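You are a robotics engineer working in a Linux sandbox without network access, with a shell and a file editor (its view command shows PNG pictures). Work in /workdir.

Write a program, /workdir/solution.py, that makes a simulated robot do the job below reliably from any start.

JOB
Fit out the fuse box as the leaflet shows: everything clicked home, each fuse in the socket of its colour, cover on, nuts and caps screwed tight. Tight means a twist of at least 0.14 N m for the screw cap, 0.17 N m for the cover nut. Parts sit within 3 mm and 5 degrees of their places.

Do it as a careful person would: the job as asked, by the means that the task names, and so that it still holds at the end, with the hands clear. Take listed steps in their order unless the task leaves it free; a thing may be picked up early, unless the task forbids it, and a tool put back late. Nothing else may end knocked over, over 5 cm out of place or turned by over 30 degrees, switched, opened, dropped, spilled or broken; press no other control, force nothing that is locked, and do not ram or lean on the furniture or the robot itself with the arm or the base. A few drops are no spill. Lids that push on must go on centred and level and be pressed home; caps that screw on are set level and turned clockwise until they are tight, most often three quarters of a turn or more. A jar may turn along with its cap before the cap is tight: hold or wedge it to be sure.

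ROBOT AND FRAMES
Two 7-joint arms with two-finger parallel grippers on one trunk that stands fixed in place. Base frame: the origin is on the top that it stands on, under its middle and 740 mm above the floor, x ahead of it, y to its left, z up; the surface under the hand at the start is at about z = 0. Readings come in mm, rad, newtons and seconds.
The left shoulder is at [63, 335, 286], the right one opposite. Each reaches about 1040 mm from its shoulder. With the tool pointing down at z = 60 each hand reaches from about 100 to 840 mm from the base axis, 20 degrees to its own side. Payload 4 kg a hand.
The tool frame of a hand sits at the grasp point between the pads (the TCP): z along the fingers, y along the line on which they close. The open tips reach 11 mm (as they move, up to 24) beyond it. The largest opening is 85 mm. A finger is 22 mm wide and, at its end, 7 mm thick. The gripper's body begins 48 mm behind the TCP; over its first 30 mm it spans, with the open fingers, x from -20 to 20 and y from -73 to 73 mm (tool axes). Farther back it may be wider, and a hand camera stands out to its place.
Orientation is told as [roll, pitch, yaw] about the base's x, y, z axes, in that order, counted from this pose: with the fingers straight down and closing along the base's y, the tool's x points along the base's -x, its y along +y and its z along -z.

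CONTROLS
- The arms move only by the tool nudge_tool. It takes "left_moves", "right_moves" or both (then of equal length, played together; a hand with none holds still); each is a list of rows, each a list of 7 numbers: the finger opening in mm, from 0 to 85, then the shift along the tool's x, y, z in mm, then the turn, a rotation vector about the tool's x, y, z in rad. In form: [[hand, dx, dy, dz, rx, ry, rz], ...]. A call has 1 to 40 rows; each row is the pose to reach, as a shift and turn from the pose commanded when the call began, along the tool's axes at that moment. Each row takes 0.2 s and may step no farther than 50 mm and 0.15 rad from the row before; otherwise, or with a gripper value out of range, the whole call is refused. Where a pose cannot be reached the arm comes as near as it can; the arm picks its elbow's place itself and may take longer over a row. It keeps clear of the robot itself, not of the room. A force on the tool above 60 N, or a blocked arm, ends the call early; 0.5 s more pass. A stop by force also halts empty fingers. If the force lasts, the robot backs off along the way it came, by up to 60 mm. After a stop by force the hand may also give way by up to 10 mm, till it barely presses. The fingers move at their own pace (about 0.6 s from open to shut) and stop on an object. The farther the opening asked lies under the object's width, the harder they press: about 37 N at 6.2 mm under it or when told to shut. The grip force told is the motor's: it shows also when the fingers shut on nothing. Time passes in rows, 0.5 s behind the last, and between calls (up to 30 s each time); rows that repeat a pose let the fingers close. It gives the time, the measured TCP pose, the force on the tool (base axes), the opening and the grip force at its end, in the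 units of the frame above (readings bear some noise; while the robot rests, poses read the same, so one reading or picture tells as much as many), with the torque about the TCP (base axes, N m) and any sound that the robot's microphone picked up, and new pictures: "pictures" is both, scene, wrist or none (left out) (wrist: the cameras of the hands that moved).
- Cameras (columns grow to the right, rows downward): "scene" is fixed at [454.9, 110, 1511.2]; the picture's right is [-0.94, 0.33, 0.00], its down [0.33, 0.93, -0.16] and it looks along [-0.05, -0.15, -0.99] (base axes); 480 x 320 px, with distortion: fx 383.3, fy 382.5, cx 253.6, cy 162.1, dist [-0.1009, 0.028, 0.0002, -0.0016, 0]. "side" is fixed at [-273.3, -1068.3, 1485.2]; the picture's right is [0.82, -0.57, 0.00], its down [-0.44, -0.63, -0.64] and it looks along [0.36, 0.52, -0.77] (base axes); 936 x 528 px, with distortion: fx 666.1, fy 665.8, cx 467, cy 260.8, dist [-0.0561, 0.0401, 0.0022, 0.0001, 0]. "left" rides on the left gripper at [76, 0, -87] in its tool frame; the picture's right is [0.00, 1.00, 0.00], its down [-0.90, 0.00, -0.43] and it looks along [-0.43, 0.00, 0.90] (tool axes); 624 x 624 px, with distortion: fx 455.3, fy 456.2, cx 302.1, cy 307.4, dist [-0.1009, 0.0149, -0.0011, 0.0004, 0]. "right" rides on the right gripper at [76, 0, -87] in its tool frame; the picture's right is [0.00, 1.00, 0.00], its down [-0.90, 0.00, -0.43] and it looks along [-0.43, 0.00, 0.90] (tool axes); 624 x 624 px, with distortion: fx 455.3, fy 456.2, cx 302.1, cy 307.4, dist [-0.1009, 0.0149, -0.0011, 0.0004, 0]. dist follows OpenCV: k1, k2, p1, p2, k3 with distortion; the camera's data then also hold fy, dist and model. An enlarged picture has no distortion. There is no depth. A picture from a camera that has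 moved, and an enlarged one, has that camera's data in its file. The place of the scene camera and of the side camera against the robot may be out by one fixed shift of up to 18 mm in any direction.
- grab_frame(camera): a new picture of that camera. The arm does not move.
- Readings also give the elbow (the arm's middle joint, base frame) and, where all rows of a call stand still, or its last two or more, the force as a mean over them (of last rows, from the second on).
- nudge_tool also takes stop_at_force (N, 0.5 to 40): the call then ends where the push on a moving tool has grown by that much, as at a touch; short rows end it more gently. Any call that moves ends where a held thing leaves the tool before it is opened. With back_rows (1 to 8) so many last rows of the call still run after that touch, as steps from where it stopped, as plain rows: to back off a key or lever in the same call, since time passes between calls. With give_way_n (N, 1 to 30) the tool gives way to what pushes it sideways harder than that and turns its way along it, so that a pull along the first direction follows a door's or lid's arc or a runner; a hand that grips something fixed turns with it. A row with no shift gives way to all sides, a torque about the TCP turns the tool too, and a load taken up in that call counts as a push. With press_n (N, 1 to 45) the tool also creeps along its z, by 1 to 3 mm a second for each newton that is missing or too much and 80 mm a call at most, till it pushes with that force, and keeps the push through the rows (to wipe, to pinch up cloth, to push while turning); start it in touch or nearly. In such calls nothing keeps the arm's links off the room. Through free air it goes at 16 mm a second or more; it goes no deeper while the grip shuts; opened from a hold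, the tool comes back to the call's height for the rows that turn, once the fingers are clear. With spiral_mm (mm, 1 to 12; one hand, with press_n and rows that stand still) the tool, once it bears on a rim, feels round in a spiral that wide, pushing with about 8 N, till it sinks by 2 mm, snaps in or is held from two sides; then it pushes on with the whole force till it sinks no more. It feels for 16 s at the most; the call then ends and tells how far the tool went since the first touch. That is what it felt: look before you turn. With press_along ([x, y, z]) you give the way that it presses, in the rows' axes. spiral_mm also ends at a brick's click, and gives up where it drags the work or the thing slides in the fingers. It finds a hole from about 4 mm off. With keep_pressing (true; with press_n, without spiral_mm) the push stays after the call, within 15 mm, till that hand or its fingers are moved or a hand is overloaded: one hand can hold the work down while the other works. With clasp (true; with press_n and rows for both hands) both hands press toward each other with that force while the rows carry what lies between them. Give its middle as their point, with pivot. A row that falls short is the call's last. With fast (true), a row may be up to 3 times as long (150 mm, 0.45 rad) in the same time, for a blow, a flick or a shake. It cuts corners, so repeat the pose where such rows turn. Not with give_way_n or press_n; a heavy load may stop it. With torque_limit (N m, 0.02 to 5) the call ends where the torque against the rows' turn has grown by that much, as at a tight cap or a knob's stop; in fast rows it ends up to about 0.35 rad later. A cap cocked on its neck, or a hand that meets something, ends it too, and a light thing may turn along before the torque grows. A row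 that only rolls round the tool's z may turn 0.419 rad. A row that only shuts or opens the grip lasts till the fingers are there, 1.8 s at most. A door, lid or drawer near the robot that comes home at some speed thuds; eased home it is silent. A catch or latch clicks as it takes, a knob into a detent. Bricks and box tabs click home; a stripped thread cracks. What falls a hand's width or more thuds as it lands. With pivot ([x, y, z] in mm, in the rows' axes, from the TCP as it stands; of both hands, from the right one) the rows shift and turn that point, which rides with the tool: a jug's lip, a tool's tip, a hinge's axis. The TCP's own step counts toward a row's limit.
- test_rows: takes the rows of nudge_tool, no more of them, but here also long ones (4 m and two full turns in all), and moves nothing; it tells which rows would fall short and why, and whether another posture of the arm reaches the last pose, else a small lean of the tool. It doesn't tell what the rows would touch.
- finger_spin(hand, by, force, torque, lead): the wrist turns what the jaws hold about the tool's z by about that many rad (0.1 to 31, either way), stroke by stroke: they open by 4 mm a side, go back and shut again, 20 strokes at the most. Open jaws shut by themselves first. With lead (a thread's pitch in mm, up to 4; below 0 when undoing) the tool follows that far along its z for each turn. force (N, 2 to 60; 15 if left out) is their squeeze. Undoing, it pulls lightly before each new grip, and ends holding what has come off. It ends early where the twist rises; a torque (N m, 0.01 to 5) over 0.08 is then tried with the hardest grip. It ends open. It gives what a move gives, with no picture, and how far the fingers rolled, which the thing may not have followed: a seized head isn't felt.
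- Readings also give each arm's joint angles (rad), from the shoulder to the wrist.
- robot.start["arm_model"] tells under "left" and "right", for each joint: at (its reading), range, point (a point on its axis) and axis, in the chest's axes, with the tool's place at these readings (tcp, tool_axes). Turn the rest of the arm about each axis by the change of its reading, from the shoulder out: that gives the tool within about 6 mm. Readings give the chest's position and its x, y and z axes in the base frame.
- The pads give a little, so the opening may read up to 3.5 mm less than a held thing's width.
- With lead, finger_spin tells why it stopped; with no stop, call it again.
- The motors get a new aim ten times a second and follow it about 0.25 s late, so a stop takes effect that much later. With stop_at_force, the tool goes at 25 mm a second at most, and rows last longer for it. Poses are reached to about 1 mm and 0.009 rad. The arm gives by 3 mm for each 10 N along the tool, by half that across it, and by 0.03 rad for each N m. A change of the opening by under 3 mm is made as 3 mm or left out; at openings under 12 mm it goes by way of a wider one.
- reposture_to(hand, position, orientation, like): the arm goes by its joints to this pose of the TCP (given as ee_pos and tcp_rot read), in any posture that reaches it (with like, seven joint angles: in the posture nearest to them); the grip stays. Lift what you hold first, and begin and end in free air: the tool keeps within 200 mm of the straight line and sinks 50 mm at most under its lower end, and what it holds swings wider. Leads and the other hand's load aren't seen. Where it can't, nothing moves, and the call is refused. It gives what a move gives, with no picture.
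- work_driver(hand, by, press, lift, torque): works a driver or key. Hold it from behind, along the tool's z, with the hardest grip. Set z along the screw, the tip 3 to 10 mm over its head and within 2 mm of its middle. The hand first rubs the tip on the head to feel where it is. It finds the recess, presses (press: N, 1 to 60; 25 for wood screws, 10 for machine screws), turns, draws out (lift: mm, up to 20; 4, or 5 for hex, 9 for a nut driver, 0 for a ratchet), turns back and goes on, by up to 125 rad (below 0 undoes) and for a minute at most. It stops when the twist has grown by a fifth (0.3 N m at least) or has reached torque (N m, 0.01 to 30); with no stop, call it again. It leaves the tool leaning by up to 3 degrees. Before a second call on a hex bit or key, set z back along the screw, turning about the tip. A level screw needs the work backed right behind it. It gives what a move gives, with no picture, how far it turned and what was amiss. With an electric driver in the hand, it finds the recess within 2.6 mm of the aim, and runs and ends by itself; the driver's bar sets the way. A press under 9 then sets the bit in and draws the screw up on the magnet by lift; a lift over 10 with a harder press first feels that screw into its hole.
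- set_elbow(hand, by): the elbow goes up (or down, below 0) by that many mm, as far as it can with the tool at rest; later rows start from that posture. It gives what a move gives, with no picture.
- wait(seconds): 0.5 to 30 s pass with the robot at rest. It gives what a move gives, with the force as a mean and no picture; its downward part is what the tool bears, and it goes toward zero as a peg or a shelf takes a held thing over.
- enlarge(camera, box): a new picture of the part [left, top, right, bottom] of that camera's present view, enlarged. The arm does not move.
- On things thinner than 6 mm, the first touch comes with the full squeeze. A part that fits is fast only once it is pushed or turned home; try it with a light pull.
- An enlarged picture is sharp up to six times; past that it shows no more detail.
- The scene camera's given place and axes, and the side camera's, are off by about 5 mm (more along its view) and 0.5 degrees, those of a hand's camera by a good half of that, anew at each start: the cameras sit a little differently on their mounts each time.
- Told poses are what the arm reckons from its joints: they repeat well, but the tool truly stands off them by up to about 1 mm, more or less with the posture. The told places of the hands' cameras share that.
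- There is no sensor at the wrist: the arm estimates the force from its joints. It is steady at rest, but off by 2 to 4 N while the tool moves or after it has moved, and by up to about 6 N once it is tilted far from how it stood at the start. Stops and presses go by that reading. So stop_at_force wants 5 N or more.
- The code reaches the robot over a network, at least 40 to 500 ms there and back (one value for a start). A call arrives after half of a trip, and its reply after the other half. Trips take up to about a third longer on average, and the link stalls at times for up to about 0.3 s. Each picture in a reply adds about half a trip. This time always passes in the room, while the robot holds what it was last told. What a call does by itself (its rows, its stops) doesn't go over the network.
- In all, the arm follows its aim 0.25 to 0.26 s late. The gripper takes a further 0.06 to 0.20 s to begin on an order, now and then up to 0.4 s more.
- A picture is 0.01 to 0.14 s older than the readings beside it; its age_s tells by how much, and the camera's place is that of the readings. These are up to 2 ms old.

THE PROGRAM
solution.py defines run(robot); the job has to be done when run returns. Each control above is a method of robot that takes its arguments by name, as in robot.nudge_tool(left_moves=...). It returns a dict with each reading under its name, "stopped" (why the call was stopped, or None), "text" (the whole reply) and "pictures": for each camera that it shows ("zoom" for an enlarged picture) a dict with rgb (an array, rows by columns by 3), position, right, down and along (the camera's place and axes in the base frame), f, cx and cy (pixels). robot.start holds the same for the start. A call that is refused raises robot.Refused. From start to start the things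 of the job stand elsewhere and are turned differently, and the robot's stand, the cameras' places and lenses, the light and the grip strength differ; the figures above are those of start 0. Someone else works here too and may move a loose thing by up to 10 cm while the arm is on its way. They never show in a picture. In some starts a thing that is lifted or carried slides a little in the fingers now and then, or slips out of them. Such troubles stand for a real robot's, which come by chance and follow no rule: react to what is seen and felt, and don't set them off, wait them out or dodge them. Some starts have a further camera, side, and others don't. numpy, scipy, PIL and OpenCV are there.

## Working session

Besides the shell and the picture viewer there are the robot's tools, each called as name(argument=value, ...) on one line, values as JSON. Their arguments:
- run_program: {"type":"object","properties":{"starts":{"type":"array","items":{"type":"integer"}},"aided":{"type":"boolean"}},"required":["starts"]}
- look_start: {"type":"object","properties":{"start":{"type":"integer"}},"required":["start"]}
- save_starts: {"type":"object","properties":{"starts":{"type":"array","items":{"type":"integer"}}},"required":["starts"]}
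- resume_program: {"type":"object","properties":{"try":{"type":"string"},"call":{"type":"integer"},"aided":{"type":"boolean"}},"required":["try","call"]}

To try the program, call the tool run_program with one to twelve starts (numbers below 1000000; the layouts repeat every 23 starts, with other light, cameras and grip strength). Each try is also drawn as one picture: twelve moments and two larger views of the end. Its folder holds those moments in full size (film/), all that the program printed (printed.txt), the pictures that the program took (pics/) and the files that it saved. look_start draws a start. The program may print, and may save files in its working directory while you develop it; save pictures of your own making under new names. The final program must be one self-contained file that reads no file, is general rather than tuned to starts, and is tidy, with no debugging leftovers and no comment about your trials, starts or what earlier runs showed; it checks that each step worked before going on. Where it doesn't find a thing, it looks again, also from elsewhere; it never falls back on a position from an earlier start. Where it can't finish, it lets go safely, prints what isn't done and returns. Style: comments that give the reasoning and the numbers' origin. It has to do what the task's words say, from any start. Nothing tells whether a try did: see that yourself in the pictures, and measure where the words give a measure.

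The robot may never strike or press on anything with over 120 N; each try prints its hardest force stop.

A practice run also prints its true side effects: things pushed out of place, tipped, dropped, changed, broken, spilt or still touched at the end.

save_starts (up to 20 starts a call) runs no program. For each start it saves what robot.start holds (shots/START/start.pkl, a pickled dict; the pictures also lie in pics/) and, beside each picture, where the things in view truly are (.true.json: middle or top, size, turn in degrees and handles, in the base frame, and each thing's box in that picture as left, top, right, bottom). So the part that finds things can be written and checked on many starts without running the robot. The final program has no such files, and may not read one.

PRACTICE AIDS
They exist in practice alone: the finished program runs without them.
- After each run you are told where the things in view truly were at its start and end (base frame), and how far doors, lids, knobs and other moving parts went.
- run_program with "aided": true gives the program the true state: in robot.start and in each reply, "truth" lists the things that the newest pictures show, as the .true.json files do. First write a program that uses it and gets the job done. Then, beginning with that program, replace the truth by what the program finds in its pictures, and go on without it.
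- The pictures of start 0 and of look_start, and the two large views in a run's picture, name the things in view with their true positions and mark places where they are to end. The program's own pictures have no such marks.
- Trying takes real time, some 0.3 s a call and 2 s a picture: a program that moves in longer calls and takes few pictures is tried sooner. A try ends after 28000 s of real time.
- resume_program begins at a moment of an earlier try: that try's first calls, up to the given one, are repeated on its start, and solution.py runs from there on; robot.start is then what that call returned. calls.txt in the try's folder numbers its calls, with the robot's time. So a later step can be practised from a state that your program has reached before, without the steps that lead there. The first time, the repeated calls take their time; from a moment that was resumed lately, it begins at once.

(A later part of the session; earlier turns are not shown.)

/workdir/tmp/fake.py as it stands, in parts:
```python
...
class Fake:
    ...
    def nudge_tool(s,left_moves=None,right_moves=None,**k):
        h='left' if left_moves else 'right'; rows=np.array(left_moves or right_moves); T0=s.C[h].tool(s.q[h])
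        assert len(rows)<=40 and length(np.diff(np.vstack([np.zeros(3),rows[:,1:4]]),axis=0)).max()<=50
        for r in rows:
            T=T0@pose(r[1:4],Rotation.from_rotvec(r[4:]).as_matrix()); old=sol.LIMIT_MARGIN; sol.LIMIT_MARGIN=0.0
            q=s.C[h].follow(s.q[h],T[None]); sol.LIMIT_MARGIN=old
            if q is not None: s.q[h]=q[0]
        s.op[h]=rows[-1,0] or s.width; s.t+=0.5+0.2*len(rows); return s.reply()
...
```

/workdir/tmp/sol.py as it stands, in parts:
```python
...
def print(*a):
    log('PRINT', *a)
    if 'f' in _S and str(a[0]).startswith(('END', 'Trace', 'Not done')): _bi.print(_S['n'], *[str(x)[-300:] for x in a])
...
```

View /workdir/tmp/m.png

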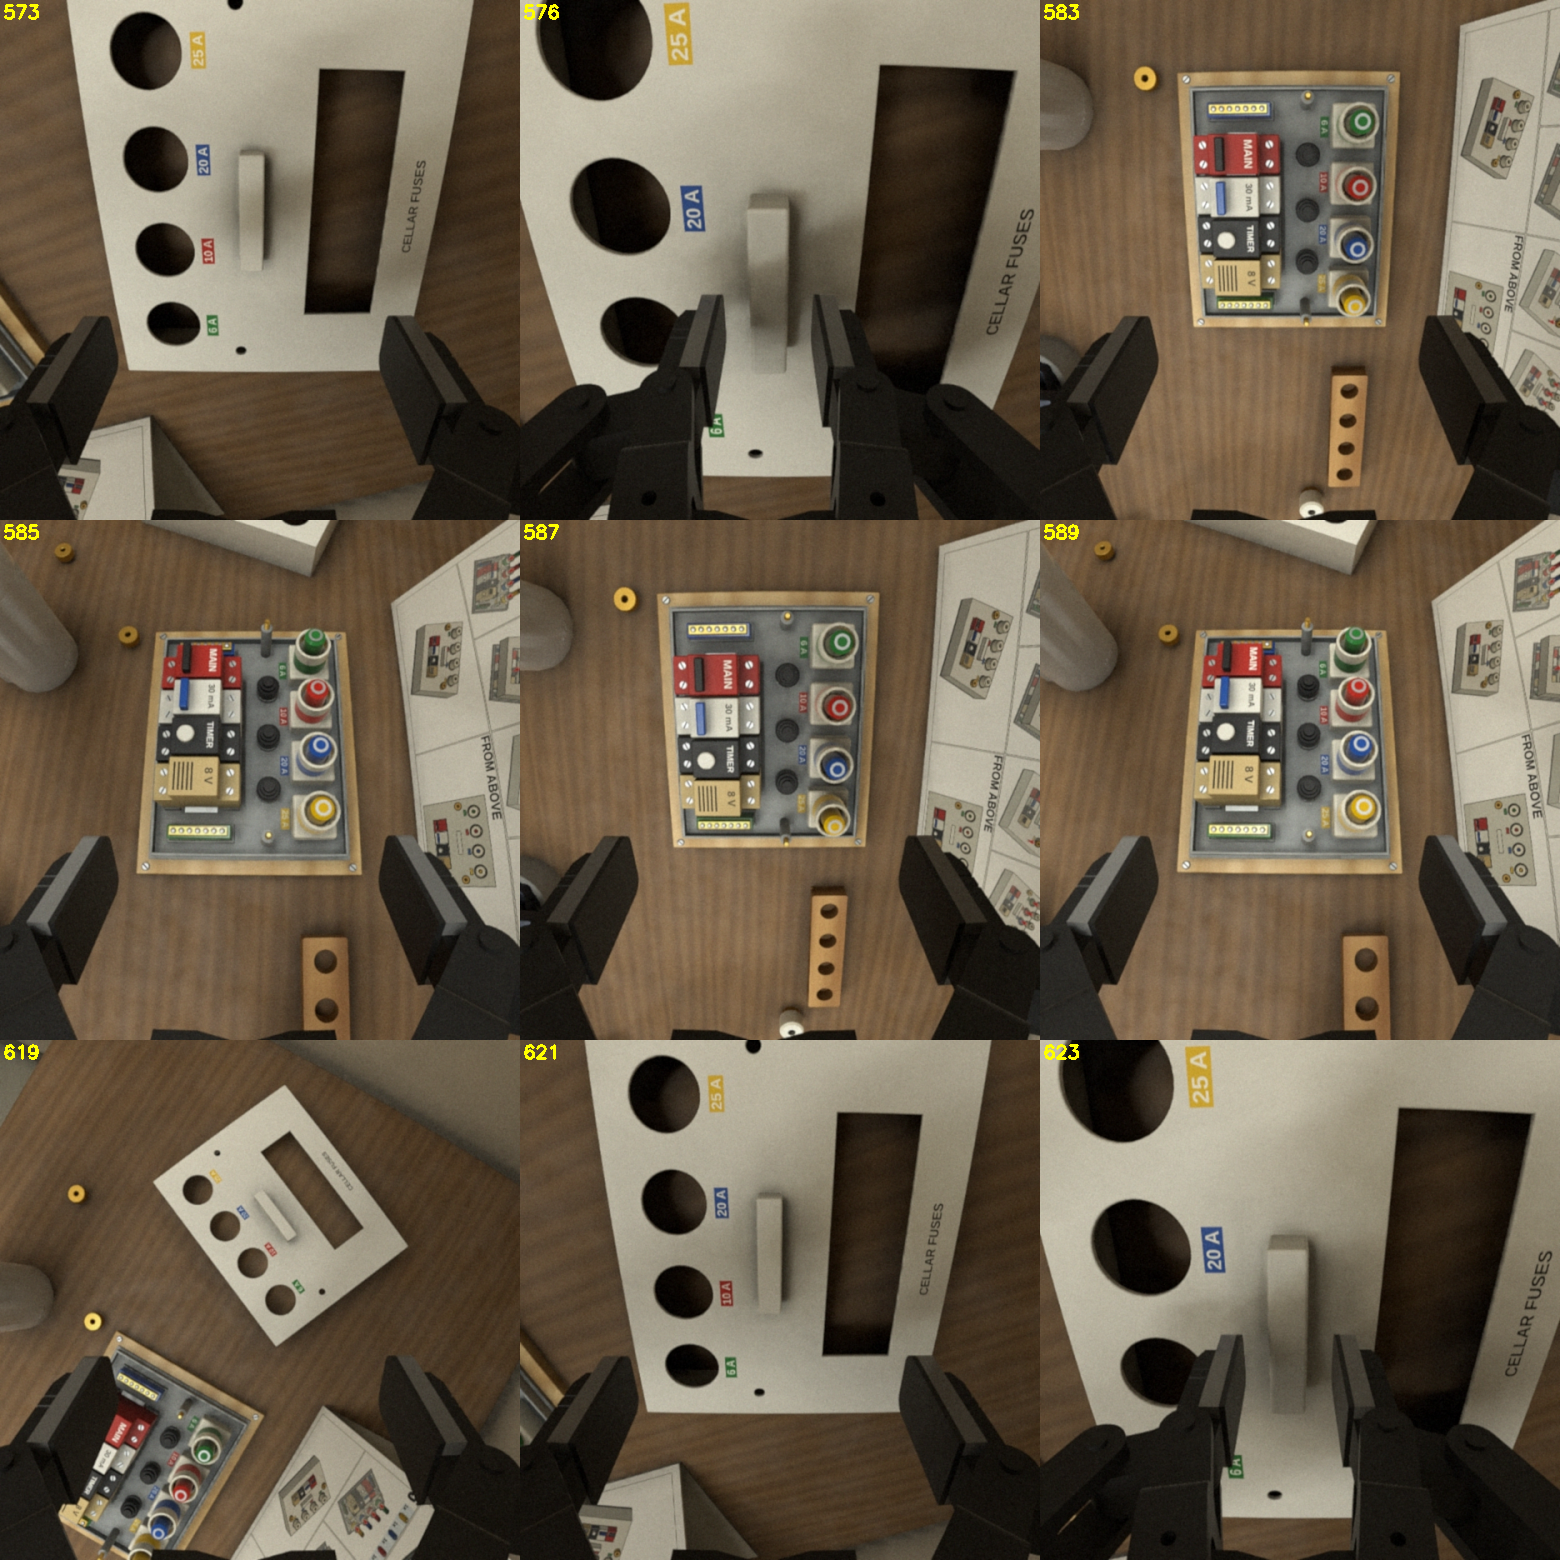

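```bash
cd /workdir; cat src/d_vision.py
```

```text
# -------------------------------------------------------------------------------- vision

class Camera:
    """What has been learnt about one hand's camera."""

    def __init__(self):
        self.mount = np.eye(4)  # its true pose relative to the told one
        self.wood_tints = []

    def wood_tint(self, red, blue):
        """The colour of the bench's wood, with one more picture's pixels taken into account."""
        if self.wood_tints:
            rough = np.median(self.wood_tints, 0)
        else:
            # The first picture is taken from on high.  There wood makes up a third or more of
            # the pixels, and the things of a yet warmer colour less than a tenth.
            low, high = np.percentile(red - blue, [75, 85])
            rough = [np.median(ratio[(red - blue >= low) & (red - blue <= high)]) for ratio in (red, blue)]
        woody = (np.abs(red - rough[0] - 0.05) < 0.14) & (np.abs(red + blue - sum(rough)) < 0.12)
        if woody.mean() > 0.18 or not self.wood_tints:
            self.wood_tints.append([np.median(red[woody]), np.median(blue[woody])])
        return np.median(self.wood_tints, 0).astype(np.float32)

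    def colours(self, rgb):
        """For each colour class, how well each pixel fits it (in per cent), and which pixels are wood.

        Exposure and colour cast vary, so the bench's wood is the reference.  In log ratios,
        red = log R/G and blue = log B/G, wood lies at (0.25, -0.31) from a neutral grey; the
        limits are set between the spreads of the parts' faces in pictures of all lightings.
        """
        r, g, b = np.moveaxis(np.log(cv2.GaussianBlur(rgb.astype(np.float32), (0, 0), 0.8) + 3), 2, 0)
        red, blue = r - g, b - g
        tint = self.wood_tint(red[g > 3.4], blue[g > 3.4])
        red, blue = red - tint[0] + 0.25, blue - tint[1] - 0.31
        # Under a warm cast red is the first to be cut off, which would turn a glaring white green.
        red = np.where(r > np.log(253), np.maximum(red, 0), red)
        warmth, yellowness = red - blue, -red - blue
        wood = (np.abs(warmth - 0.56) < 0.2) & (np.abs(yellowness - 0.06) < 0.09) & (g > 3.2)
        light = g - np.median(g[wood] if wood.mean() > 0.02 else g - 0.6)

        maps = np.full((ANY + 1,) + g.shape, 0.5, np.float32)
        maps[RED] = ramp(red, 0.36, 0.5) * ramp(-yellowness, 0.12, 0.3)
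        # Green blurred into wood is a dark olive; bright pixels of that hue are glaring brass.
        olive = ramp(yellowness, 0.11, 0.19) * ramp(-red, -0.12, -0.02) * ramp(-light, -0.3, -0.1)
        maps[GREEN] = np.maximum(ramp(-red, 0.08, 0.2) * ramp(-blue, -0.02, 0.12), olive)
        maps[BLUE] = ramp(blue, 0.06, 0.18)
        maps[YELLOW] = ramp(yellowness, 0.11, 0.19) * ramp(red, -0.16, -0.06)
        plain = 1 - maps[:TAN].max(0)
        grey = plain * ramp(-warmth, -0.4, -0.25)
        # A white part's shaded sides are grey: they count neither for it nor against it.
        maps[WHITE] = grey * (0.5 + 0.5 * ramp(light, 0.05, 0.4))
        maps[BLACK] = np.maximum(grey * ramp(-light, -0.45, -0.15), plain * ramp(-light, 0.7, 1.1))
        # Overexposed, tan looks as white as white does; the shaded sides then have to tell.
        maps[TAN] = np.maximum(maps[YELLOW], 0.93 * grey * ramp(g, np.log(190), np.log(215)))
        maps[BRASS] = 0.5 + 0.5 * np.maximum(maps[YELLOW], plain * ramp(light, 0.5, 0.75))
        maps[HOLE] = 1 - maps[WHITE]
        # Blur, shade and glare spoil a colour, so only wood counts fully against it.
        maps[:WHITE] = np.maximum(maps[:WHITE], 0.35 * ~wood)
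        return (100 * maps + 0.5).astype(np.uint8), wood


def camera_pose(picture):
    axes = np.c_[picture["right"], picture["down"], picture["along"]]
    return pose(picture["position"], Rotation.from_matrix(axes).as_matrix())


SHADES = 100  # steps to each grey level of a smoothed picture


class View:
    """One picture, undistorted.  in_front are the robot's own balls at that moment."""

    def __init__(self, picture, camera, in_front):
        self.focal = np.array([picture["f"], picture["fy"]])
        self.middle = np.array([picture["cx"], picture["cy"]])
        K = np.array([[self.focal[0], 0, self.middle[0]], [0, self.focal[1], self.middle[1]], [0, 0, 1]])
        rgb = cv2.undistort(picture["rgb"], K, np.array(picture["dist"]))
        self.size = np.array(rgb.shape[1::-1])
        self.smooth = cv2.GaussianBlur(rgb.astype(np.uint16) * SHADES, (0, 0), 0.7)
        self.maps, self.wood = camera.colours(rgb)
        self.told = camera_pose(picture)
        self.camera = camera
        self.blocked = np.zeros(rgb.shape[:2], np.uint8)
        sphere = unit(np.array([p for p in itertools.product((-1, 0, 1), repeat=3) if any(p)]))
        for ball in in_front[length(in_front[:, :3] - self.eye) > in_front[:, 3] + 5]:  # all but the camera's own
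            self.paint(self.blocked, ball[:3] + (ball[3] * 1.05 + 0.5) * sphere)
        self.heed([])

    @property
    def T(self):
        return self.told @ self.camera.mount

    @property
    def eye(self):
        return self.T[:3, 3]

    def depth(self, points):
        return (points - self.eye) @ self.T[:3, 2]

    def project(self, points):
        T = self.T
        local = (points - T[:3, 3]) @ T[:3, :3]
        return local[..., :2] / np.maximum(local[..., 2:], 1) * self.focal + self.middle

    def on_level(self, pixels, height):
        """Where the rays through pixels come down to a height."""
        xy = (np.asarray(pixels, float) - self.middle) / self.focal
        rays = np.concatenate([xy, np.ones(xy.shape[:-1] + (1,))], -1) @ self.T[:3, :3].T
        return self.eye + rays * (height - self.eye[2]) / np.minimum(rays[..., 2:], -1e-3)

    def lookup(self, pixels):
        """Array indices of pixels, and whether they lie in the picture."""
        inside = ((pixels > 2) & (pixels < self.size - 3)).all(-1)
        ij = np.clip(pixels + 0.5, 0, self.size - 1).astype(int)
        return (ij[..., 1], ij[..., 0]), inside

    def open_to(self, points):
        """Whether points are in the picture and not behind the robot."""
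        index, inside = self.lookup(self.project(points))
        return inside & (self.blocked[index] == 0)

    def paint(self, mask, points, value=1):
        """Fill the picture of the convex hull of points, as far as it lies 15 mm before the camera."""
        ahead = self.depth(points)[:, None] - 15
        near, far = ahead[:, 0] <= 0, ahead[:, 0] > 0
        shares = ahead[far] / (ahead[far] - ahead[near, None])
        cuts = points[far] + shares * (points[near, None] - points[far])
        if far.any():
            pixels = self.project(np.vstack([points[far], *cuts])).round().astype(np.int32)
            cv2.fillConvexPoly(mask, cv2.convexHull(pixels), float(value))

    def tops(self, things):
        """For each pixel the top of the highest solid of things that shows there, or 0.
        The outlines are two pixels wider all round, for the blur."""
        tops = np.zeros_like(self.blocked)
        solids = [placed(thing.T, corners) for thing in things for corners in thing.shape.corners()]
        for corners in sorted(solids, key=lambda corners: corners[:, 2].max()):
            self.paint(tops, corners, np.ceil(corners[:, 2].max()))
        return cv2.dilate(tops, np.ones((5, 5), np.uint8))

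    def heed(self, things):
        """Note for each pixel the height under which the robot or things may hide a point."""
        self.known = [Thing(thing.shape, thing.T) for thing in things]  # without their own pictures
        self.hidden_under = np.maximum(255 * self.blocked, self.tops(things))
        return self

    def shows_bare(self, thing):
        """Whether there is bare wood where a thing should appear."""
        points = placed(thing.T, thing.shape.skin)
        return (self.open_to(points) & self.wood[self.lookup(self.project(points))[0]]).mean() > 0.8

    def unhidden(self, points, things):
        """Whether the lines of sight to points pass all things, tried at growing steps."""
        steps = np.array([1.5, 3, 5, 8, 12, 17, 23, 30, 39, 50, 63, 80, 100])
        probes = points[:, None] + unit(self.eye - points)[:, None] * steps[:, None]
        seen = self.open_to(points)
        for thing in things_near(things, probes, 0.01) if len(points) else []:
            seen[seen] = thing.distance(probes[seen], 0.01).min(1, initial=1) > -0.05
        return seen

    def changes_since(self, before):
        """A copy of this view in which a part can only be where an earlier picture from the
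        same place was different, and the mask of those pixels."""
        pixels = np.stack(np.meshgrid(*map(np.arange, self.size)), -1)
        old = cv2.remap(before.smooth, before.project(self.on_level(pixels, 40)).astype(np.float32), None,
                        cv2.INTER_LINEAR, borderMode=cv2.BORDER_REPLICATE)
        new, old, near = np.log(self.smooth / SHADES + 30), np.log(old / SHADES + 30), np.ones((3, 3), np.uint8)
        new -= np.median(new - old, (0, 1))  # the exposure may differ
        # A pixel has changed if it is unlike all old ones next to it; grain stays under 0.06.
        change = np.maximum(new - cv2.dilate(old, near), cv2.erode(old, near) - new).max(-1)
        change[cv2.dilate(self.blocked, near, iterations=10) > 0] = 0  # the fingers move with the camera
        # A white part on white shows by its rim alone, so each patch is filled out.
        mask = np.zeros_like(self.blocked)
        for patch in blobs(cv2.dilate((change > 0.1).astype(np.uint8), near), 100):
            cv2.fillConvexPoly(mask, cv2.convexHull(patch.astype(np.int32)), 1)
        view = copy.copy(self)
        view.maps = self.maps * mask
        return view, mask

    def edges_across(self, pixels, normals, reach):
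        """The contrast along normals at half-pixel steps, out to reach on both sides and one
        step more.  It is relative to the brightness there; grain stays under 0.04."""
        line = pixels[:, None] + np.arange(-reach - 1, reach + 1.01, 0.5)[:, None] * normals[:, None]
        along = normals[:, None, ::-1] * [1, -1]
        profile = np.mean([cv2.remap(self.smooth, (line + o * along).astype(np.float32), None,
                                     cv2.INTER_LINEAR) for o in (-1.5, 0, 1.5)], 0) / SHADES
        return length(profile[:, 2:] - profile[:, :-2]) / (profile.mean((1, 2)) + 25)[:, None]


ON_BENCH = np.array([20, 20, 0.4, 1e-4, 1e-4, 0.5])  # spreads for fit_edges: shifts, then turns
LEVEL = np.array([10, 10, 3, 0.004, 0.004, 0.05])
LOOSE = np.array([10, 10, 10, 0.3, 0.3, 0.3])
NEARLY = np.array([1, 1, 1, 0.005, 0.005, 0.005])

SCATTER = np.vstack([np.zeros(6), np.random.default_rng(0).normal(size=(700, 6))])


def edge_profiles(views, shape, T, reach, axes):
    """For the shape's visible edge points: by how many pixels each moves across its edge for
    shifts along and turns about axes, and the pictures' contrast across the edge."""
    centre, rates, contrasts = placed(T, shape.centre), [np.zeros((0, 6))], [np.zeros((0, 4 * reach + 3))]
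    for view in views:
        points, directions = shape.outline(placed(inverse(T), view.eye))
        points, directions = placed(T, points), directions @ T[:3, :3].T
        seen = view.unhidden(points, [Thing(shape, T), *view.known])
        # Edges that crowd together in the picture count once.
        kept = np.flatnonzero(seen)[np.unique(view.project(points[seen]) // 3, axis=0, return_index=True)[1]]
        points, directions = points[kept], directions[kept]
        if len(points) >= 8:
            pixels = view.project(points)
            normals = unit(view.project(points + 0.1 * directions) - pixels + 1e-9)[:, ::-1] * [1, -1]
            motions = [*axes.T, *(np.cross(a, points - centre) for a in axes.T)]
            rates.append(np.transpose([((view.project(points + 1e-4 * m) - pixels) * normals).sum(1) * 1e4
                                       for m in motions]))
            contrasts.append(view.edges_across(pixels, normals, reach))
    return np.vstack(rates), np.vstack(contrasts)


def best_motion(rates, peaks, reach, spread):
    """The motion within reach that lays the most edge points on peaks of contrast, found by
    trying many at ever finer scales.  Going for the nearest peaks would mix up parallel edges."""
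    best, scale = np.zeros(6), np.minimum(spread, 0.5 * reach / (np.sqrt((rates ** 2).mean(0)) + 1e-9))
    for shrink in (1, 0.4, 0.15):
        width = int(shrink * reach / 3) * 2 + 3
        ridges = cv2.GaussianBlur(cv2.dilate(peaks, np.ones((1, width), np.uint8)), (width + 2, 1), 0)
        tries = best + shrink * scale * SCATTER
        steps = np.clip(2 * (rates @ tries.T + reach) + 0.5, 0, 4 * reach).astype(int)
        scores = np.take_along_axis(ridges, steps, 1).mean(0) - 0.001 * ((tries / spread) ** 2).sum(1)
        best = tries[scores.argmax()]
    return best


def fit_edges(views, shape, T, spread, reach, axes=np.eye(3)):
    """Move a shape so that its edges lie on those of the pictures, up to reach pixels away.

    spread is how far it may be from T, as standard deviations along and about axes.
    Returns the pose and the share of its visible edges that were found within a pixel.
    """
    moved, support = np.zeros(6), 0.0
    for stage, reach in enumerate((int(reach), 3, 2, 2)):
        rates, contrast = edge_profiles(views, shape, T, reach, axes)
        if len(rates) == 0:
            return T, 0.0
        before, here, after = contrast[:, :-2], contrast[:, 1:-1], contrast[:, 2:]
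        # Capped, so that a few glaring edges don't outweigh many plain ones.
        peaks = np.where((here >= after) & (here > before), np.minimum(here, 0.2), 0)
        if stage == 0:
            step = best_motion(rates, peaks, reach, spread)
        else:
            steps = np.arange(-reach, reach + 0.01, 0.5)
            at = np.arange(len(peaks)), (peaks * np.exp(-1.4 * (steps / reach) ** 2)).argmax(1)
            bend = np.minimum(before[at] - 2 * here[at] + after[at], -1e-9)
            offsets, found = steps[at[1]] + 0.25 * (before[at] - after[at]) / bend, peaks[at] > 0.05
            # The edges' errors go together, so all of them count as one reading good to 0.15 px.
            step, weight = np.zeros(6), 1 / (0.15 ** 2 * len(rates))
            for scale in (reach, reach / 2, reach / 3, reach / 4):
                w = weight * found / (1 + ((offsets - rates @ step) / scale) ** 2) ** 2
                step = np.linalg.solve(rates.T * w @ rates + np.diag(spread ** -2.0),
                                       rates.T * w @ offsets - moved / spread ** 2)
            support = np.mean(found & (np.abs(offsets - rates @ step) < 1))
        moved += step
        T = twisted(T, placed(T, shape.centre), axes @ step[:3], axes @ step[3:])
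    return T, support


def colour_match(view, shape, T):
    """For poses T: by how many pixels the shape's colours outweigh other ones where it would
    appear, the same as a share of the pixels that count, and the share of it that shows."""
    points = placed(T, shape.skin)
    normals = shape.normal @ np.swapaxes(T[..., :3, :3], -1, -2)
    facing = np.maximum((normals * (view.eye - points)).sum(-1), 0) * (shape.skin_colour != ANY)
    area = shape.area * facing * view.focal.prod() / np.maximum(view.depth(points), 20) ** 3
    index, inside = view.lookup(view.project(points))
    shown = area * (inside & (points[..., 2] > view.hidden_under[index]))
    fit = view.maps[(shape.skin_colour, *index)] / 50 - 1
    # The light comes from above, so a wrong colour counts less on an upright face, and least
    # on a white one, which takes on that of the wood.
    upright = np.where(shape.skin_colour == WHITE, 0.15, 0.5)
    counted = shown * np.where(fit > 0, 1, upright + (1 - upright) * np.maximum(normals[..., 2], 0))
    score = (counted * fit).sum(-1)
    return score, score / (counted.sum(-1) + 1), shown.sum(-1) / (area.sum(-1) + 1)


def blobs(mask, smallest):
    """The pixels (column, row) of each connected patch of at least the smallest area."""
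    count, labels, stats, _ = cv2.connectedComponentsWithStats(mask.astype(np.uint8))
    return [np.argwhere(labels == i)[:, ::-1] for i in range(1, count) if stats[i, 4] >= smallest]


def seeds(view, kind, wanted):
    """Points over the bench where a patch of its colour suggests a part of this kind."""
    mask = cv2.morphologyEx(((view.maps[kind.colour] > 55) & (view.hidden_under == 0)).astype(np.uint8),
                            cv2.MORPH_OPEN, np.ones((2, 2), np.uint8))
    size = np.sort(2 * kind.shape.bounds)
    places = []
    for patch in blobs(mask, 15):
        points = view.on_level(patch, size[0] / 2)
        points = points[wanted(points)]
        if len(points) == 0:
            continue
        area = len(points) * (view.depth(points.mean(0)) / view.focal[0]) ** 2
        if area < 0.15 * size[0] * size[1] or area > 12 * size[1] * size[2]:
            continue
        # A patch too large for one part may be several that touch: try it cell by cell.
        pitch = 1e5 if area < 1.8 * size[1] * size[2] else 0.8 * size[1]
        _, cell, counts = np.unique((points[:, :2] - points[:, :2].min(0)) // pitch, axis=0,
                                    return_inverse=True, return_counts=True)
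        places += [points[cell.ravel() == i].mean(0)
                   for i in np.flatnonzero(counts > 0.3 * counts.max())]
    return places


def colour_score(views, shape, T):
    return sum(colour_match(view, shape, T)[0] for view in views)


def flat_guesses(views, kind, place, sectors):
    """Parts lying flat on the bench round a point, placed so as to fit the pictures' colours.
    Most look much alike from both ends, so each of so many sectors of yaw gives its own."""
    shape, eye = kind.shape, views[-1].eye
    around = np.array([(x, y, 0) for x in (-1, 0, 1) for y in (-1, 0, 1)])
    for rest in kind.rests:
        spins = not (kind.is_round and abs(rest[2, 2]) > 0.9)
        at = (eye + (place - eye) * (placed(rest, shape.centre)[2] - eye[2]) / (place - eye)[2]) * [1, 1, 0]
        for yaws in np.split(circle(24), sectors) if spins else [np.zeros(1)]:
            best_at, stride = at, 0.25 * shape.radius
            for halving in range(5):
                T = pose((best_at + stride * around)[:, None], turn(2, yaws)) @ rest
                i, j = np.unravel_index(colour_score(views, shape, T).argmax(), T.shape[:2])
                best_at, stride = best_at + stride * around[i], stride * 0.55
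                yaws = yaws[j] + np.array([0, -0.17, 0.17] if spins else [0]) * 0.6 ** halving
            yield Part(kind, T[i, j])


def free_guesses(views, kind, places):
    """Parts that lie anyhow, as on or against other things, with their middles near places.

    Random poses climb toward the pictures' colours by ever smaller steps.  They turn only as
    far as the gaps between them call for, since shade misleads about the way a part faces."""
    shape, chance = kind.shape, np.random.default_rng(0)
    count, finalists, turning = (120, 120, 0.1) if kind.is_round else (600, 60, 0.6)
    # The cover is too wide to fall over: it stays within some 25 degrees of the level.
    turns = chance.normal(size=(count, 4)) * ([0.1, 0.1, 1, 1] if kind is COVER_KIND else 1)
    T = pose(chance.choice(places, count), Rotation.from_quat(turns).as_matrix())
    rounds = 11 if kind is COVER_KIND else 7  # the last step is 1 to 3 mm
    for step, survivors in zip(0.4 * 0.7 ** np.arange(rounds), np.geomspace(count, finalists, rounds).astype(int)):
        steps = step * SCATTER[:20]
        T = T[:, None] @ pose(shape.radius * steps[:, :3], Rotation.from_rotvec(turning * steps[:, 3:]).as_matrix())
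        scores = np.array([colour_score(views, shape, tries @ pose(-shape.centre)) for tries in T])
        T = T[range(len(T)), scores.argmax(1)][np.argsort(-scores.max(1))[:survivors]]
    return [Part(kind, middle @ pose(-shape.centre), flat=False) for middle in T]


def best_match(views, guesses, least_seen):
    """The part that best explains the pictures, from guesses that are fitted to their edges,
    with the number of pixels that it explains; or (None, 0).  Its quality is that in the last
    picture, where the share least_seen of it must show."""
    def odds(part):
        if not part.flat:  # with its greater freedom it can be made to fit better by chance
            return 0.8
        if part.T[2, 2] > -0.9:
            return 1
        # From afar a part on its head looks like one on its foot, which is far more common.
        # From close by, a nut on its head fits both models alike, and an upright one only its own.
        return 0.5 if views[-1].depth(part.centre) > 300 else 1.3 if part.kind is NUT_KIND else 0.8

    def clearance(kind, T):
        return gap(balls_at(T, kind.balls * [1, 1, 1, 0]), [BENCH_TOP, *views[-1].known], MAST)

    scored = [(odds(guess) * colour_score(views, guess.shape, guess.T), guess) for guess in guesses]
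    best, most, enough = None, 0, max(10, 0.6 * max(score for score, _ in scored))
    for guess in (guess for score, guess in scored if score > enough):
        shape, spread, explained = guess.shape, ON_BENCH if guess.flat else LOOSE, 0
        reach = np.clip(6 * views[-1].focal[0] / views[-1].depth(guess.centre), 4, 20)  # 6 mm
        T, support = fit_edges(views, shape, guess.T, spread, reach)
        for view in views:
            if len(views) > 1:  # each picture's place is off by its own mm or so
                T_there, support = fit_edges([view], shape, T, np.minimum(spread, NEARLY), 3)
            score, purity, shown = colour_match(view, shape, T if len(views) == 1 else T_there)
            explained += odds(guess) * score * support ** 2
        explained *= 1 - 0.6 * ramp(-clearance(guess.kind, T), 3, 7)  # it can't be sunk into another thing
        if shown > least_seen and explained > most:
            best, most = Part(guess.kind, T, support * ramp(purity, 0.05, 0.45), views, guess.flat), explained
    if best and not best.flat:
        # The pictures give its height to a few mm only; what it rests on gives it better.
        lifted = raised(best.T, np.arange(-4, 5, 0.5))
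        lowest = np.argmax(clearance(best.kind, lifted) > -0.3)
        if lowest > 0:
            best.T, _ = fit_edges(views, best.shape, lifted[lowest], LOOSE * [1, 1, 0.01, 0.05, 0.05, 0.05], 5)
    return best, most


def stands_alone(view, part):
    """Whether there is mostly bare wood round a part, so that it isn't a piece of something
    larger.  What can't be seen counts half."""
    inner = np.pad(view.tops([part]) > 0, 3).astype(np.uint8)
    ring = np.argwhere(cv2.dilate(inner, np.ones((7, 7), np.uint8)) > inner) - 3
    index, inside = view.lookup(ring[:, ::-1])
    return inside.mean() > 0.9 and np.where(view.hidden_under[index] > 0, 0.5, ~view.wood[index]).mean() < 0.22


GOOD = 0.5  # true matches come out over 0.6, chance ones under 0.4


def find_parts(view, kinds, wanted, least=GOOD):
    """Parts of these kinds that lie on the bench in a picture, apart from the things it heeds.
    wanted tells for points whether to search there; least is the quality asked for."""
    matches = [best_match([view], flat_guesses([view], kind, place, 2), 0.7)
               for kind in kinds for place in seeds(view, kind, wanted)]
    parts = []
    for part, _ in sorted(matches, key=lambda m: -m[1]):
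        if part and part.quality > least and stands_alone(view, part):
            if colour_match(view, part.shape, part.T)[2] > 0.6:  # else a better match has explained these pixels
                parts.append(part)
                view.heed([*view.known, part])
    return parts


def find_again(views, part):
    """A part near where it is believed to be, in pictures of which the last is a close one; or None."""
    guesses = [part, *flat_guesses(views, part.kind, part.centre, 24)] if part.flat else [part]
    seen, explained = best_match(views, guesses, 0.3)
    if len(views) > 1 and not (seen and seen.flat and seen.quality > 0.6):
        other, more = best_match(views, free_guesses(views, part.kind, [part.centre]), 0.3)
        seen = other if more > explained else seen
    if seen and seen.kind in MODULES:  # from afar it may have been taken for another one
        seen, _ = best_match(views, [Part(kind, seen.T @ pose(R=turn(2, yaw)), flat=seen.flat)
                                     for kind in MODULES for yaw in circle(2)], 0.3)
    return seen if seen and seen.kind is part.kind else None


def find_fallen(views, earlier, kind, known):
    """A part of this kind that has come into view since earlier pictures were taken from the
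    same places, wherever and however it lies; or None."""
    views, masks = zip(*(view.changes_since(before) for view, before in zip(views, earlier)))
    views, matches = [view.heed(known) for view in views], [(None, 0)]
    for view, mask in zip(views, masks):
        for patch in sorted(blobs(mask, 150), key=len)[-3:]:
            places = view.on_level(patch.mean(0), np.arange(10, 125, 5)[:, None])
            # Along that ray, only places that have changed in the other pictures too will do.
            for other, other_mask in zip(views, masks):
                index, _ = other.lookup(other.project(places))
                places = places[(other_mask[index] > 0) | (other.hidden_under[index] > places[:, 2])]
            if len(places):
                matches.append(best_match(views, free_guesses(views, kind, places), 0))
    return max(matches, key=lambda match: match[1])[0]


def find_box(view):
    """The box's pose, by the blue and green floors of its two bar pockets; or None."""
    def pockets(colour):
        return [view.on_level(patch, FLOOR).mean(0) for patch in
                blobs(cv2.dilate(((view.maps[colour] > 50) & (view.blocked == 0)).astype(np.uint8),
                                 np.ones((5, 5), np.uint8)), 200)]

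    best, most = None, GOOD
    for blue, green in itertools.product(pockets(BLUE), pockets(GREEN)):
        if abs(length(green - blue) - 2 * POCKET_X) < 14:
            R = turn(2, np.arctan2(*(green - blue)[1::-1]))
            T = pose(((green + blue) / 2 - RAIL_Y * R[:, 1]) * [1, 1, 0], R)
            T, support = fit_edges([view], BOX, T, LEVEL * [1, 1, 2, 1, 1, 1], 12)
            if support > most:
                best, most = T, support
    return best


def find_leaflet(views, box):
    """The pose of the leaflet's stand, by where its board ends and the wood begins; or None."""
    # Points along the lower edge and up both sides, each with its step into the board.
    rim = np.array([(x, 0, 0, 0, 0, 10) for x in range(-200, 201, 25)]
                   + [(210 * side, 0, z, -10 * side, 0, 0) for z in range(15, 250, 25) for side in (-1, 1)], float)
    grid = np.array(list(itertools.product(range(-200, 201, 12), range(-60, 101, 10), np.arange(-0.3, 0.31, 0.04))))

    def board(place):  # from x, y and yaw
        return box @ pose(place * [1, 1, 0] + [0, LEAFLET_Y, 0], turn(2, place[..., 2])) @ LEAFLET_LEAN

    inner, outer = (placed(board(grid), rim[:, :3] + way * rim[:, 3:]) for way in (1, -1))
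    hits = 0
    for view in views:
        wood = [view.wood[view.lookup(view.project(points))[0]].astype(int) for points in (inner, outer)]
        hits += (view.open_to(inner) & view.open_to(outer)) * (wood[1] - wood[0])
    best = hits.sum(1) >= hits.sum(1).max() - 3
    T, support = fit_edges(views, LEAFLET, board(grid[best].mean(0)), ON_BENCH, 14)
    side_hits = hits[best][:, rim[:, 3] != 0].sum(1).mean()
    log("   leaflet", (inverse(box) @ T)[:2, 3].round(), "yaw %.3f" % (inverse(box) @ T)[1, 0], "support %.2f" % support, "hits %.0f" % side_hits, "moved", (T - board(grid[best].mean(0)))[:2, 3].round())  # dev
    # Without a good stretch of a side in view, it could be anywhere along its lower edge.
    return T @ inverse(LEAFLET_LEAN) if support > 0.3 and side_hits > 12 else None


def read_labels(views, box):
    """The colours of the sockets from left to right, by the labels in front of them."""
    patch = np.array(list(itertools.product(range(-10, 11, 2), (-3, 0, 3), [FLOOR + 0.3])))
    scores = np.zeros((len(SOCKET_AT), ANY + 1))
    for view, (i, (x, _)) in itertools.product(views, enumerate(SOCKET_AT)):
        points = placed(box, patch + [x, LABEL_Y, 0])
        points = points[view.unhidden(points, [Thing(BOX, box)])]
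        scores[i] += view.maps[(slice(None), *view.lookup(view.project(points))[0])].sum(1)
    return max(itertools.permutations(FUSES), key=lambda order: scores[range(len(order)), order].sum())
```

```bash
cd /workdir; for s in 4602 4604; do echo == $s; python - <<E
L=[l.split() for l in open('runs/035_start$s/calls.txt')]
run=0
for i,l in enumerate(L):
    run = run+1 if l[3]=='nudge_tool' else 0
    if run>=11 and L[i+1][3]!='nudge_tool': print([(x[0],round(float(x[1])-float(p[1]),1),x[3][:4]) for p,x in zip(L[i-run-1:i],L[i-run:i+1])])
E
done; cat runs/035_start4608/pics/201_right.json; ls runs/035_start4608/pics | head -12
cat > solution.py <<'E'
import numpy as np
def show(r):
    print({k: v for k, v in r.items() if k not in ('pictures', 'text', 'truth', 'arm_model') and 'joint' not in k and 'elbow' not in k and 'chest' not in k})
def run(robot):
    s = robot.start
    show(s)
    hand = min(('left', 'right'), key=lambda h: s[h + '_ee_pos'][2])
    def go(rows, **k):
        r = robot.nudge_tool(**{hand + '_moves': rows}, **k); show(r); return r
    go([[30, 0, 0, 0, 0, 0, 0]])
    go([[30, 0, 0, -z, 0, 0, 0] for z in (25, 50)])
    r = go([[85, 0, 0, -z, 0, 0, 0] for z in (25, 50)], pictures='both')
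    for t in r.get('truth', []) if isinstance(r.get('truth'), list) else r.get('truth', {}).items():
        if 'bar' in str(t) or 'box' in str(t): print(t)
    go([[85, 0, 15 * i, 0, 0.1 * i, 0, 0] for i in range(1, 6)], pictures='wrist')
    robot.enlarge(camera=hand, box=[200, 200, 420, 420])
E
```

```text
== 4602
[('171', 0.3, 'grab'), ('172', 1.3, 'nudg'), ('173', 1.0, 'nudg'), ('174', 0.9, 'nudg'), ('175', 1.8, 'nudg'), ('176', 1.7, 'nudg'), ('177', 1.6, 'nudg'), ('178', 1.2, 'nudg'), ('179', 1.5, 'nudg'), ('180', 0.9, 'nudg'), ('181', 2.7, 'nudg'), ('182', 2.8, 'nudg'), ('183', 1.2, 'nudg'), ('184', 1.2, 'nudg'), ('185', 1.7, 'nudg')]
== 4604
[('195', 0.3, 'grab'), ('196', 1.2, 'nudg'), ('197', 0.9, 'nudg'), ('198', 0.9, 'nudg'), ('199', 1.7, 'nudg'), ('200', 1.7, 'nudg'), ('201', 2.0, 'nudg'), ('202', 1.1, 'nudg'), ('203', 1.4, 'nudg'), ('204', 0.9, 'nudg'), ('205', 2.6, 'nudg'), ('206', 2.7, 'nudg'), ('207', 1.1, 'nudg'), ('208', 1.2, 'nudg'), ('209', 1.3, 'nudg')]
{"position": [401.6, -90.1, 152.2], "right": [-0.0022, -1.0, 0.0002], "down": [-0.9036, 0.0021, 0.4284], "along": [-0.4284, 0.0007, -0.9037], "f": 455.3, "cx": 302.1, "cy": 307.4, "fy": 456.2, "dist": [-0.1009, 0.0149, -0.0011, 0.0004, 0], "model": "radial", "age_s": 0.028}000_left.json
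000_left.png
000_right.json
000_right.png
000_scene.json
000_scene.png
000_side.json
000_side.png
010_right.json
010_right.png
013_right.json
013_right.png
```

resume_program(try="035_start4608", call=175, aided=true)

```text
start 4608: the program ran to its end; ended at 457 s after 5 calls; force stops 0; side effects: none; picture: runs/036_start4608/film.png
truly, at the start (base frame, mm): bottle fuse middle [509.0, -267.0, 25.0], turned 104.0 degrees; bottle fuse middle [246.0, -79.0, 25.0], turned 79.0 degrees; bottle fuse middle [297.0, -359.0, 25.0], turned 81.0 degrees; bottle fuse middle [540.0, -423.0, 25.0], turned 119.0 degrees; fuse box cover middle [444.0, 398.0, 35.0], turned 100.0 degrees; screw cap middle [632.0, -265.0, 17.0], turned -47.0 degrees; screw cap middle [363.0, -366.0, 17.0], turned 143.0 degrees; screw cap middle [566.0, -235.0, 17.0], turned 132.0 degrees; screw cap middle [530.0, -167.0, 17.0], turned -169.0 degrees; main switch middle [412.0, -469.0, 18.0], turned 69.0 degrees; earth-leakage breaker middle [334.0, -181.0, 38.0], turned -96.0 degrees; staircase timer middle [207.0, -416.0, 18.0], turned -79.0 degrees; bell transformer middle [362.0, -255.0, 34.0], turned -106.0 degrees; neutral bar middle [115.0, -61.0, 7.0], turned 91.0 degrees; earth bar middle [155.0, -166.0, 7.0], turned -63.0 degrees; cable grommet middle [252.0, 412.0, 13.0], turned -141.0 degrees
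truly, at the end (base frame, mm): bottle fuse middle [509.0, -267.0, 25.0], turned 104.0 degrees; bottle fuse middle [246.0, -79.0, 25.0], turned 79.0 degrees; bottle fuse middle [297.0, -359.0, 25.0], turned 81.0 degrees; bottle fuse middle [540.0, -423.0, 25.0], turned 119.0 degrees; fuse box cover middle [444.0, 398.0, 35.0], turned 100.0 degrees; screw cap middle [632.0, -265.0, 17.0], turned -47.0 degrees; screw cap middle [363.0, -366.0, 17.0], turned 143.0 degrees; screw cap middle [566.0, -235.0, 17.0], turned 132.0 degrees; screw cap middle [530.0, -167.0, 17.0], turned -169.0 degrees; main switch middle [412.0, -469.0, 18.0], turned 69.0 degrees; earth-leakage breaker middle [334.0, -181.0, 38.0], turned -96.0 degrees; staircase timer middle [207.0, -416.0, 18.0], turned -79.0 degrees; bell transformer middle [362.0, -255.0, 34.0], turned -106.0 degrees; neutral bar middle [115.0, -61.0, 7.0], turned 91.0 degrees; earth bar middle [328.0, -88.0, 33.0], turned -90.0 degrees; cable grommet middle [395.0, -43.0, 30.0], turned -65.0 degrees
_ee_pos': [327.3, -87.8, 50.0], 'right_tcp_rot': [0.0, 0.007, 3.14], 'right_force': [-8.2, -4.9, 31.9], 'right_mean force': [-7.23, -3.68, 23.56], 'right_wrist_torque': [-0.19, -0.33, 0.07], 'right_opening': 14.0, 'right_finger_force': 27.7}
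{'stopped': None, 'time_s': 452.5, 'left_ee_pos': [465.5, 329.2, 1122.3], 'left_tcp_rot': [-2.178, 0.653, 1.173], 'left_force': [-4.5, 3.2, -0.8], 'left_mean force': [-4.45, 3.16, -0.79], 'left_wrist_torque': [0.18, 0.23, -0.25], 'left_opening': 85.3, 'left_finger_force': 0.0, 'right_ee_pos': [327.3, -87.9, 49.9], 'right_tcp_rot': [0.0, 0.007, 3.14], 'right_force': [-1.5, 0.5, -0.5], 'right_mean force': [-1.49, 0.42, -0.21], 'right_wrist_torque': [-0.06, -0.16, 0.13], 'right_opening': 30.0, 'right_finger_force': 0.1}
{'stopped': None, 'time_s': 453.5, 'left_ee_pos': [465.5, 329.2, 1122.2], 'left_tcp_rot': [-2.178, 0.653, 1.173], 'left_force': [-4.3, 3.3, -1.0], 'left_wrist_torque': [0.19, 0.2, -0.27], 'left_opening': 85.3, 'left_finger_force': 0.1, 'right_ee_pos': [327.7, -87.7, 87.0], 'right_tcp_rot': [0.0, -0.002, 3.14], 'right_force': [-0.8, 0.0, -1.0], 'right_wrist_torque': [0.03, -0.01, 0.01], 'right_opening': 30.0, 'right_finger_force': 0.1}
{'stopped': None, 'time_s': 455.0, 'left_ee_pos': [465.4, 329.2, 1122.3], 'left_tcp_rot': [-2.178, 0.653, 1.173], 'left_force': [-4.3, 3.3, -1.0], 'left_wrist_torque': [0.18, 0.2, -0.27], 'left_opening': 85.3, 'left_finger_force': 0.1, 'right_ee_pos': [327.1, -88.0, 136.6], 'right_tcp_rot': [-0.002, 0.0, 3.14], 'right_force': [-1.0, -1.0, -0.4], 'right_wrist_torque': [0.16, -0.14, 0.0], 'right_opening': 85.3, 'right_finger_force': 0.0}
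{'name': 'fuse box cover', 'centre': [444.0, 398.0, 35.0], 'size': [261.0, 211.0, 70.0], 'yaw': 100.0, 'tilt': 0, 'foot_top_z': [0.0, 70.0]}
{'name': 'neutral bar', 'centre': [115.0, -61.0, 7.0], 'size': [14.0, 64.0, 27.0], 'yaw': 91.0, 'tilt': 90, 'foot_top_z': [0.0, 14.0]}
{'name': 'earth bar', 'centre': [328.0, -88.0, 33.0], 'size': [14.0, 64.0, 27.0], 'yaw': -90.0, 'tilt': 6, 'foot_top_z': [16.0, 49.0]}
{'stopped': None, 'time_s': 456.8, 'left_ee_pos': [465.1, 329.0, 1122.4], 'left_tcp_rot': [-2.18, 0.653, 1.173], 'left_force': [-4.2, 3.1, -0.9], 'left_wrist_torque': [0.14, 0.16, -0.21], 'left_opening': 85.3, 'left_finger_force': 0.0, 'right_ee_pos': [327.5, -163.0, 137.0], 'right_tcp_rot': [-0.499, 0.0, -3.134], 'right_force': [-3.3, 1.2, -0.4], 'right_wrist_torque': [-0.03, -0.34, -0.11], 'right_opening': 85.3, 'right_finger_force': 0.1}
```

```bash
cd /workdir; cp solution.py tmp/diag1.py; cp tmp/final_035.py solution.py; ls runs | tail -2
```

```text
035_start4621
036_start4608
```

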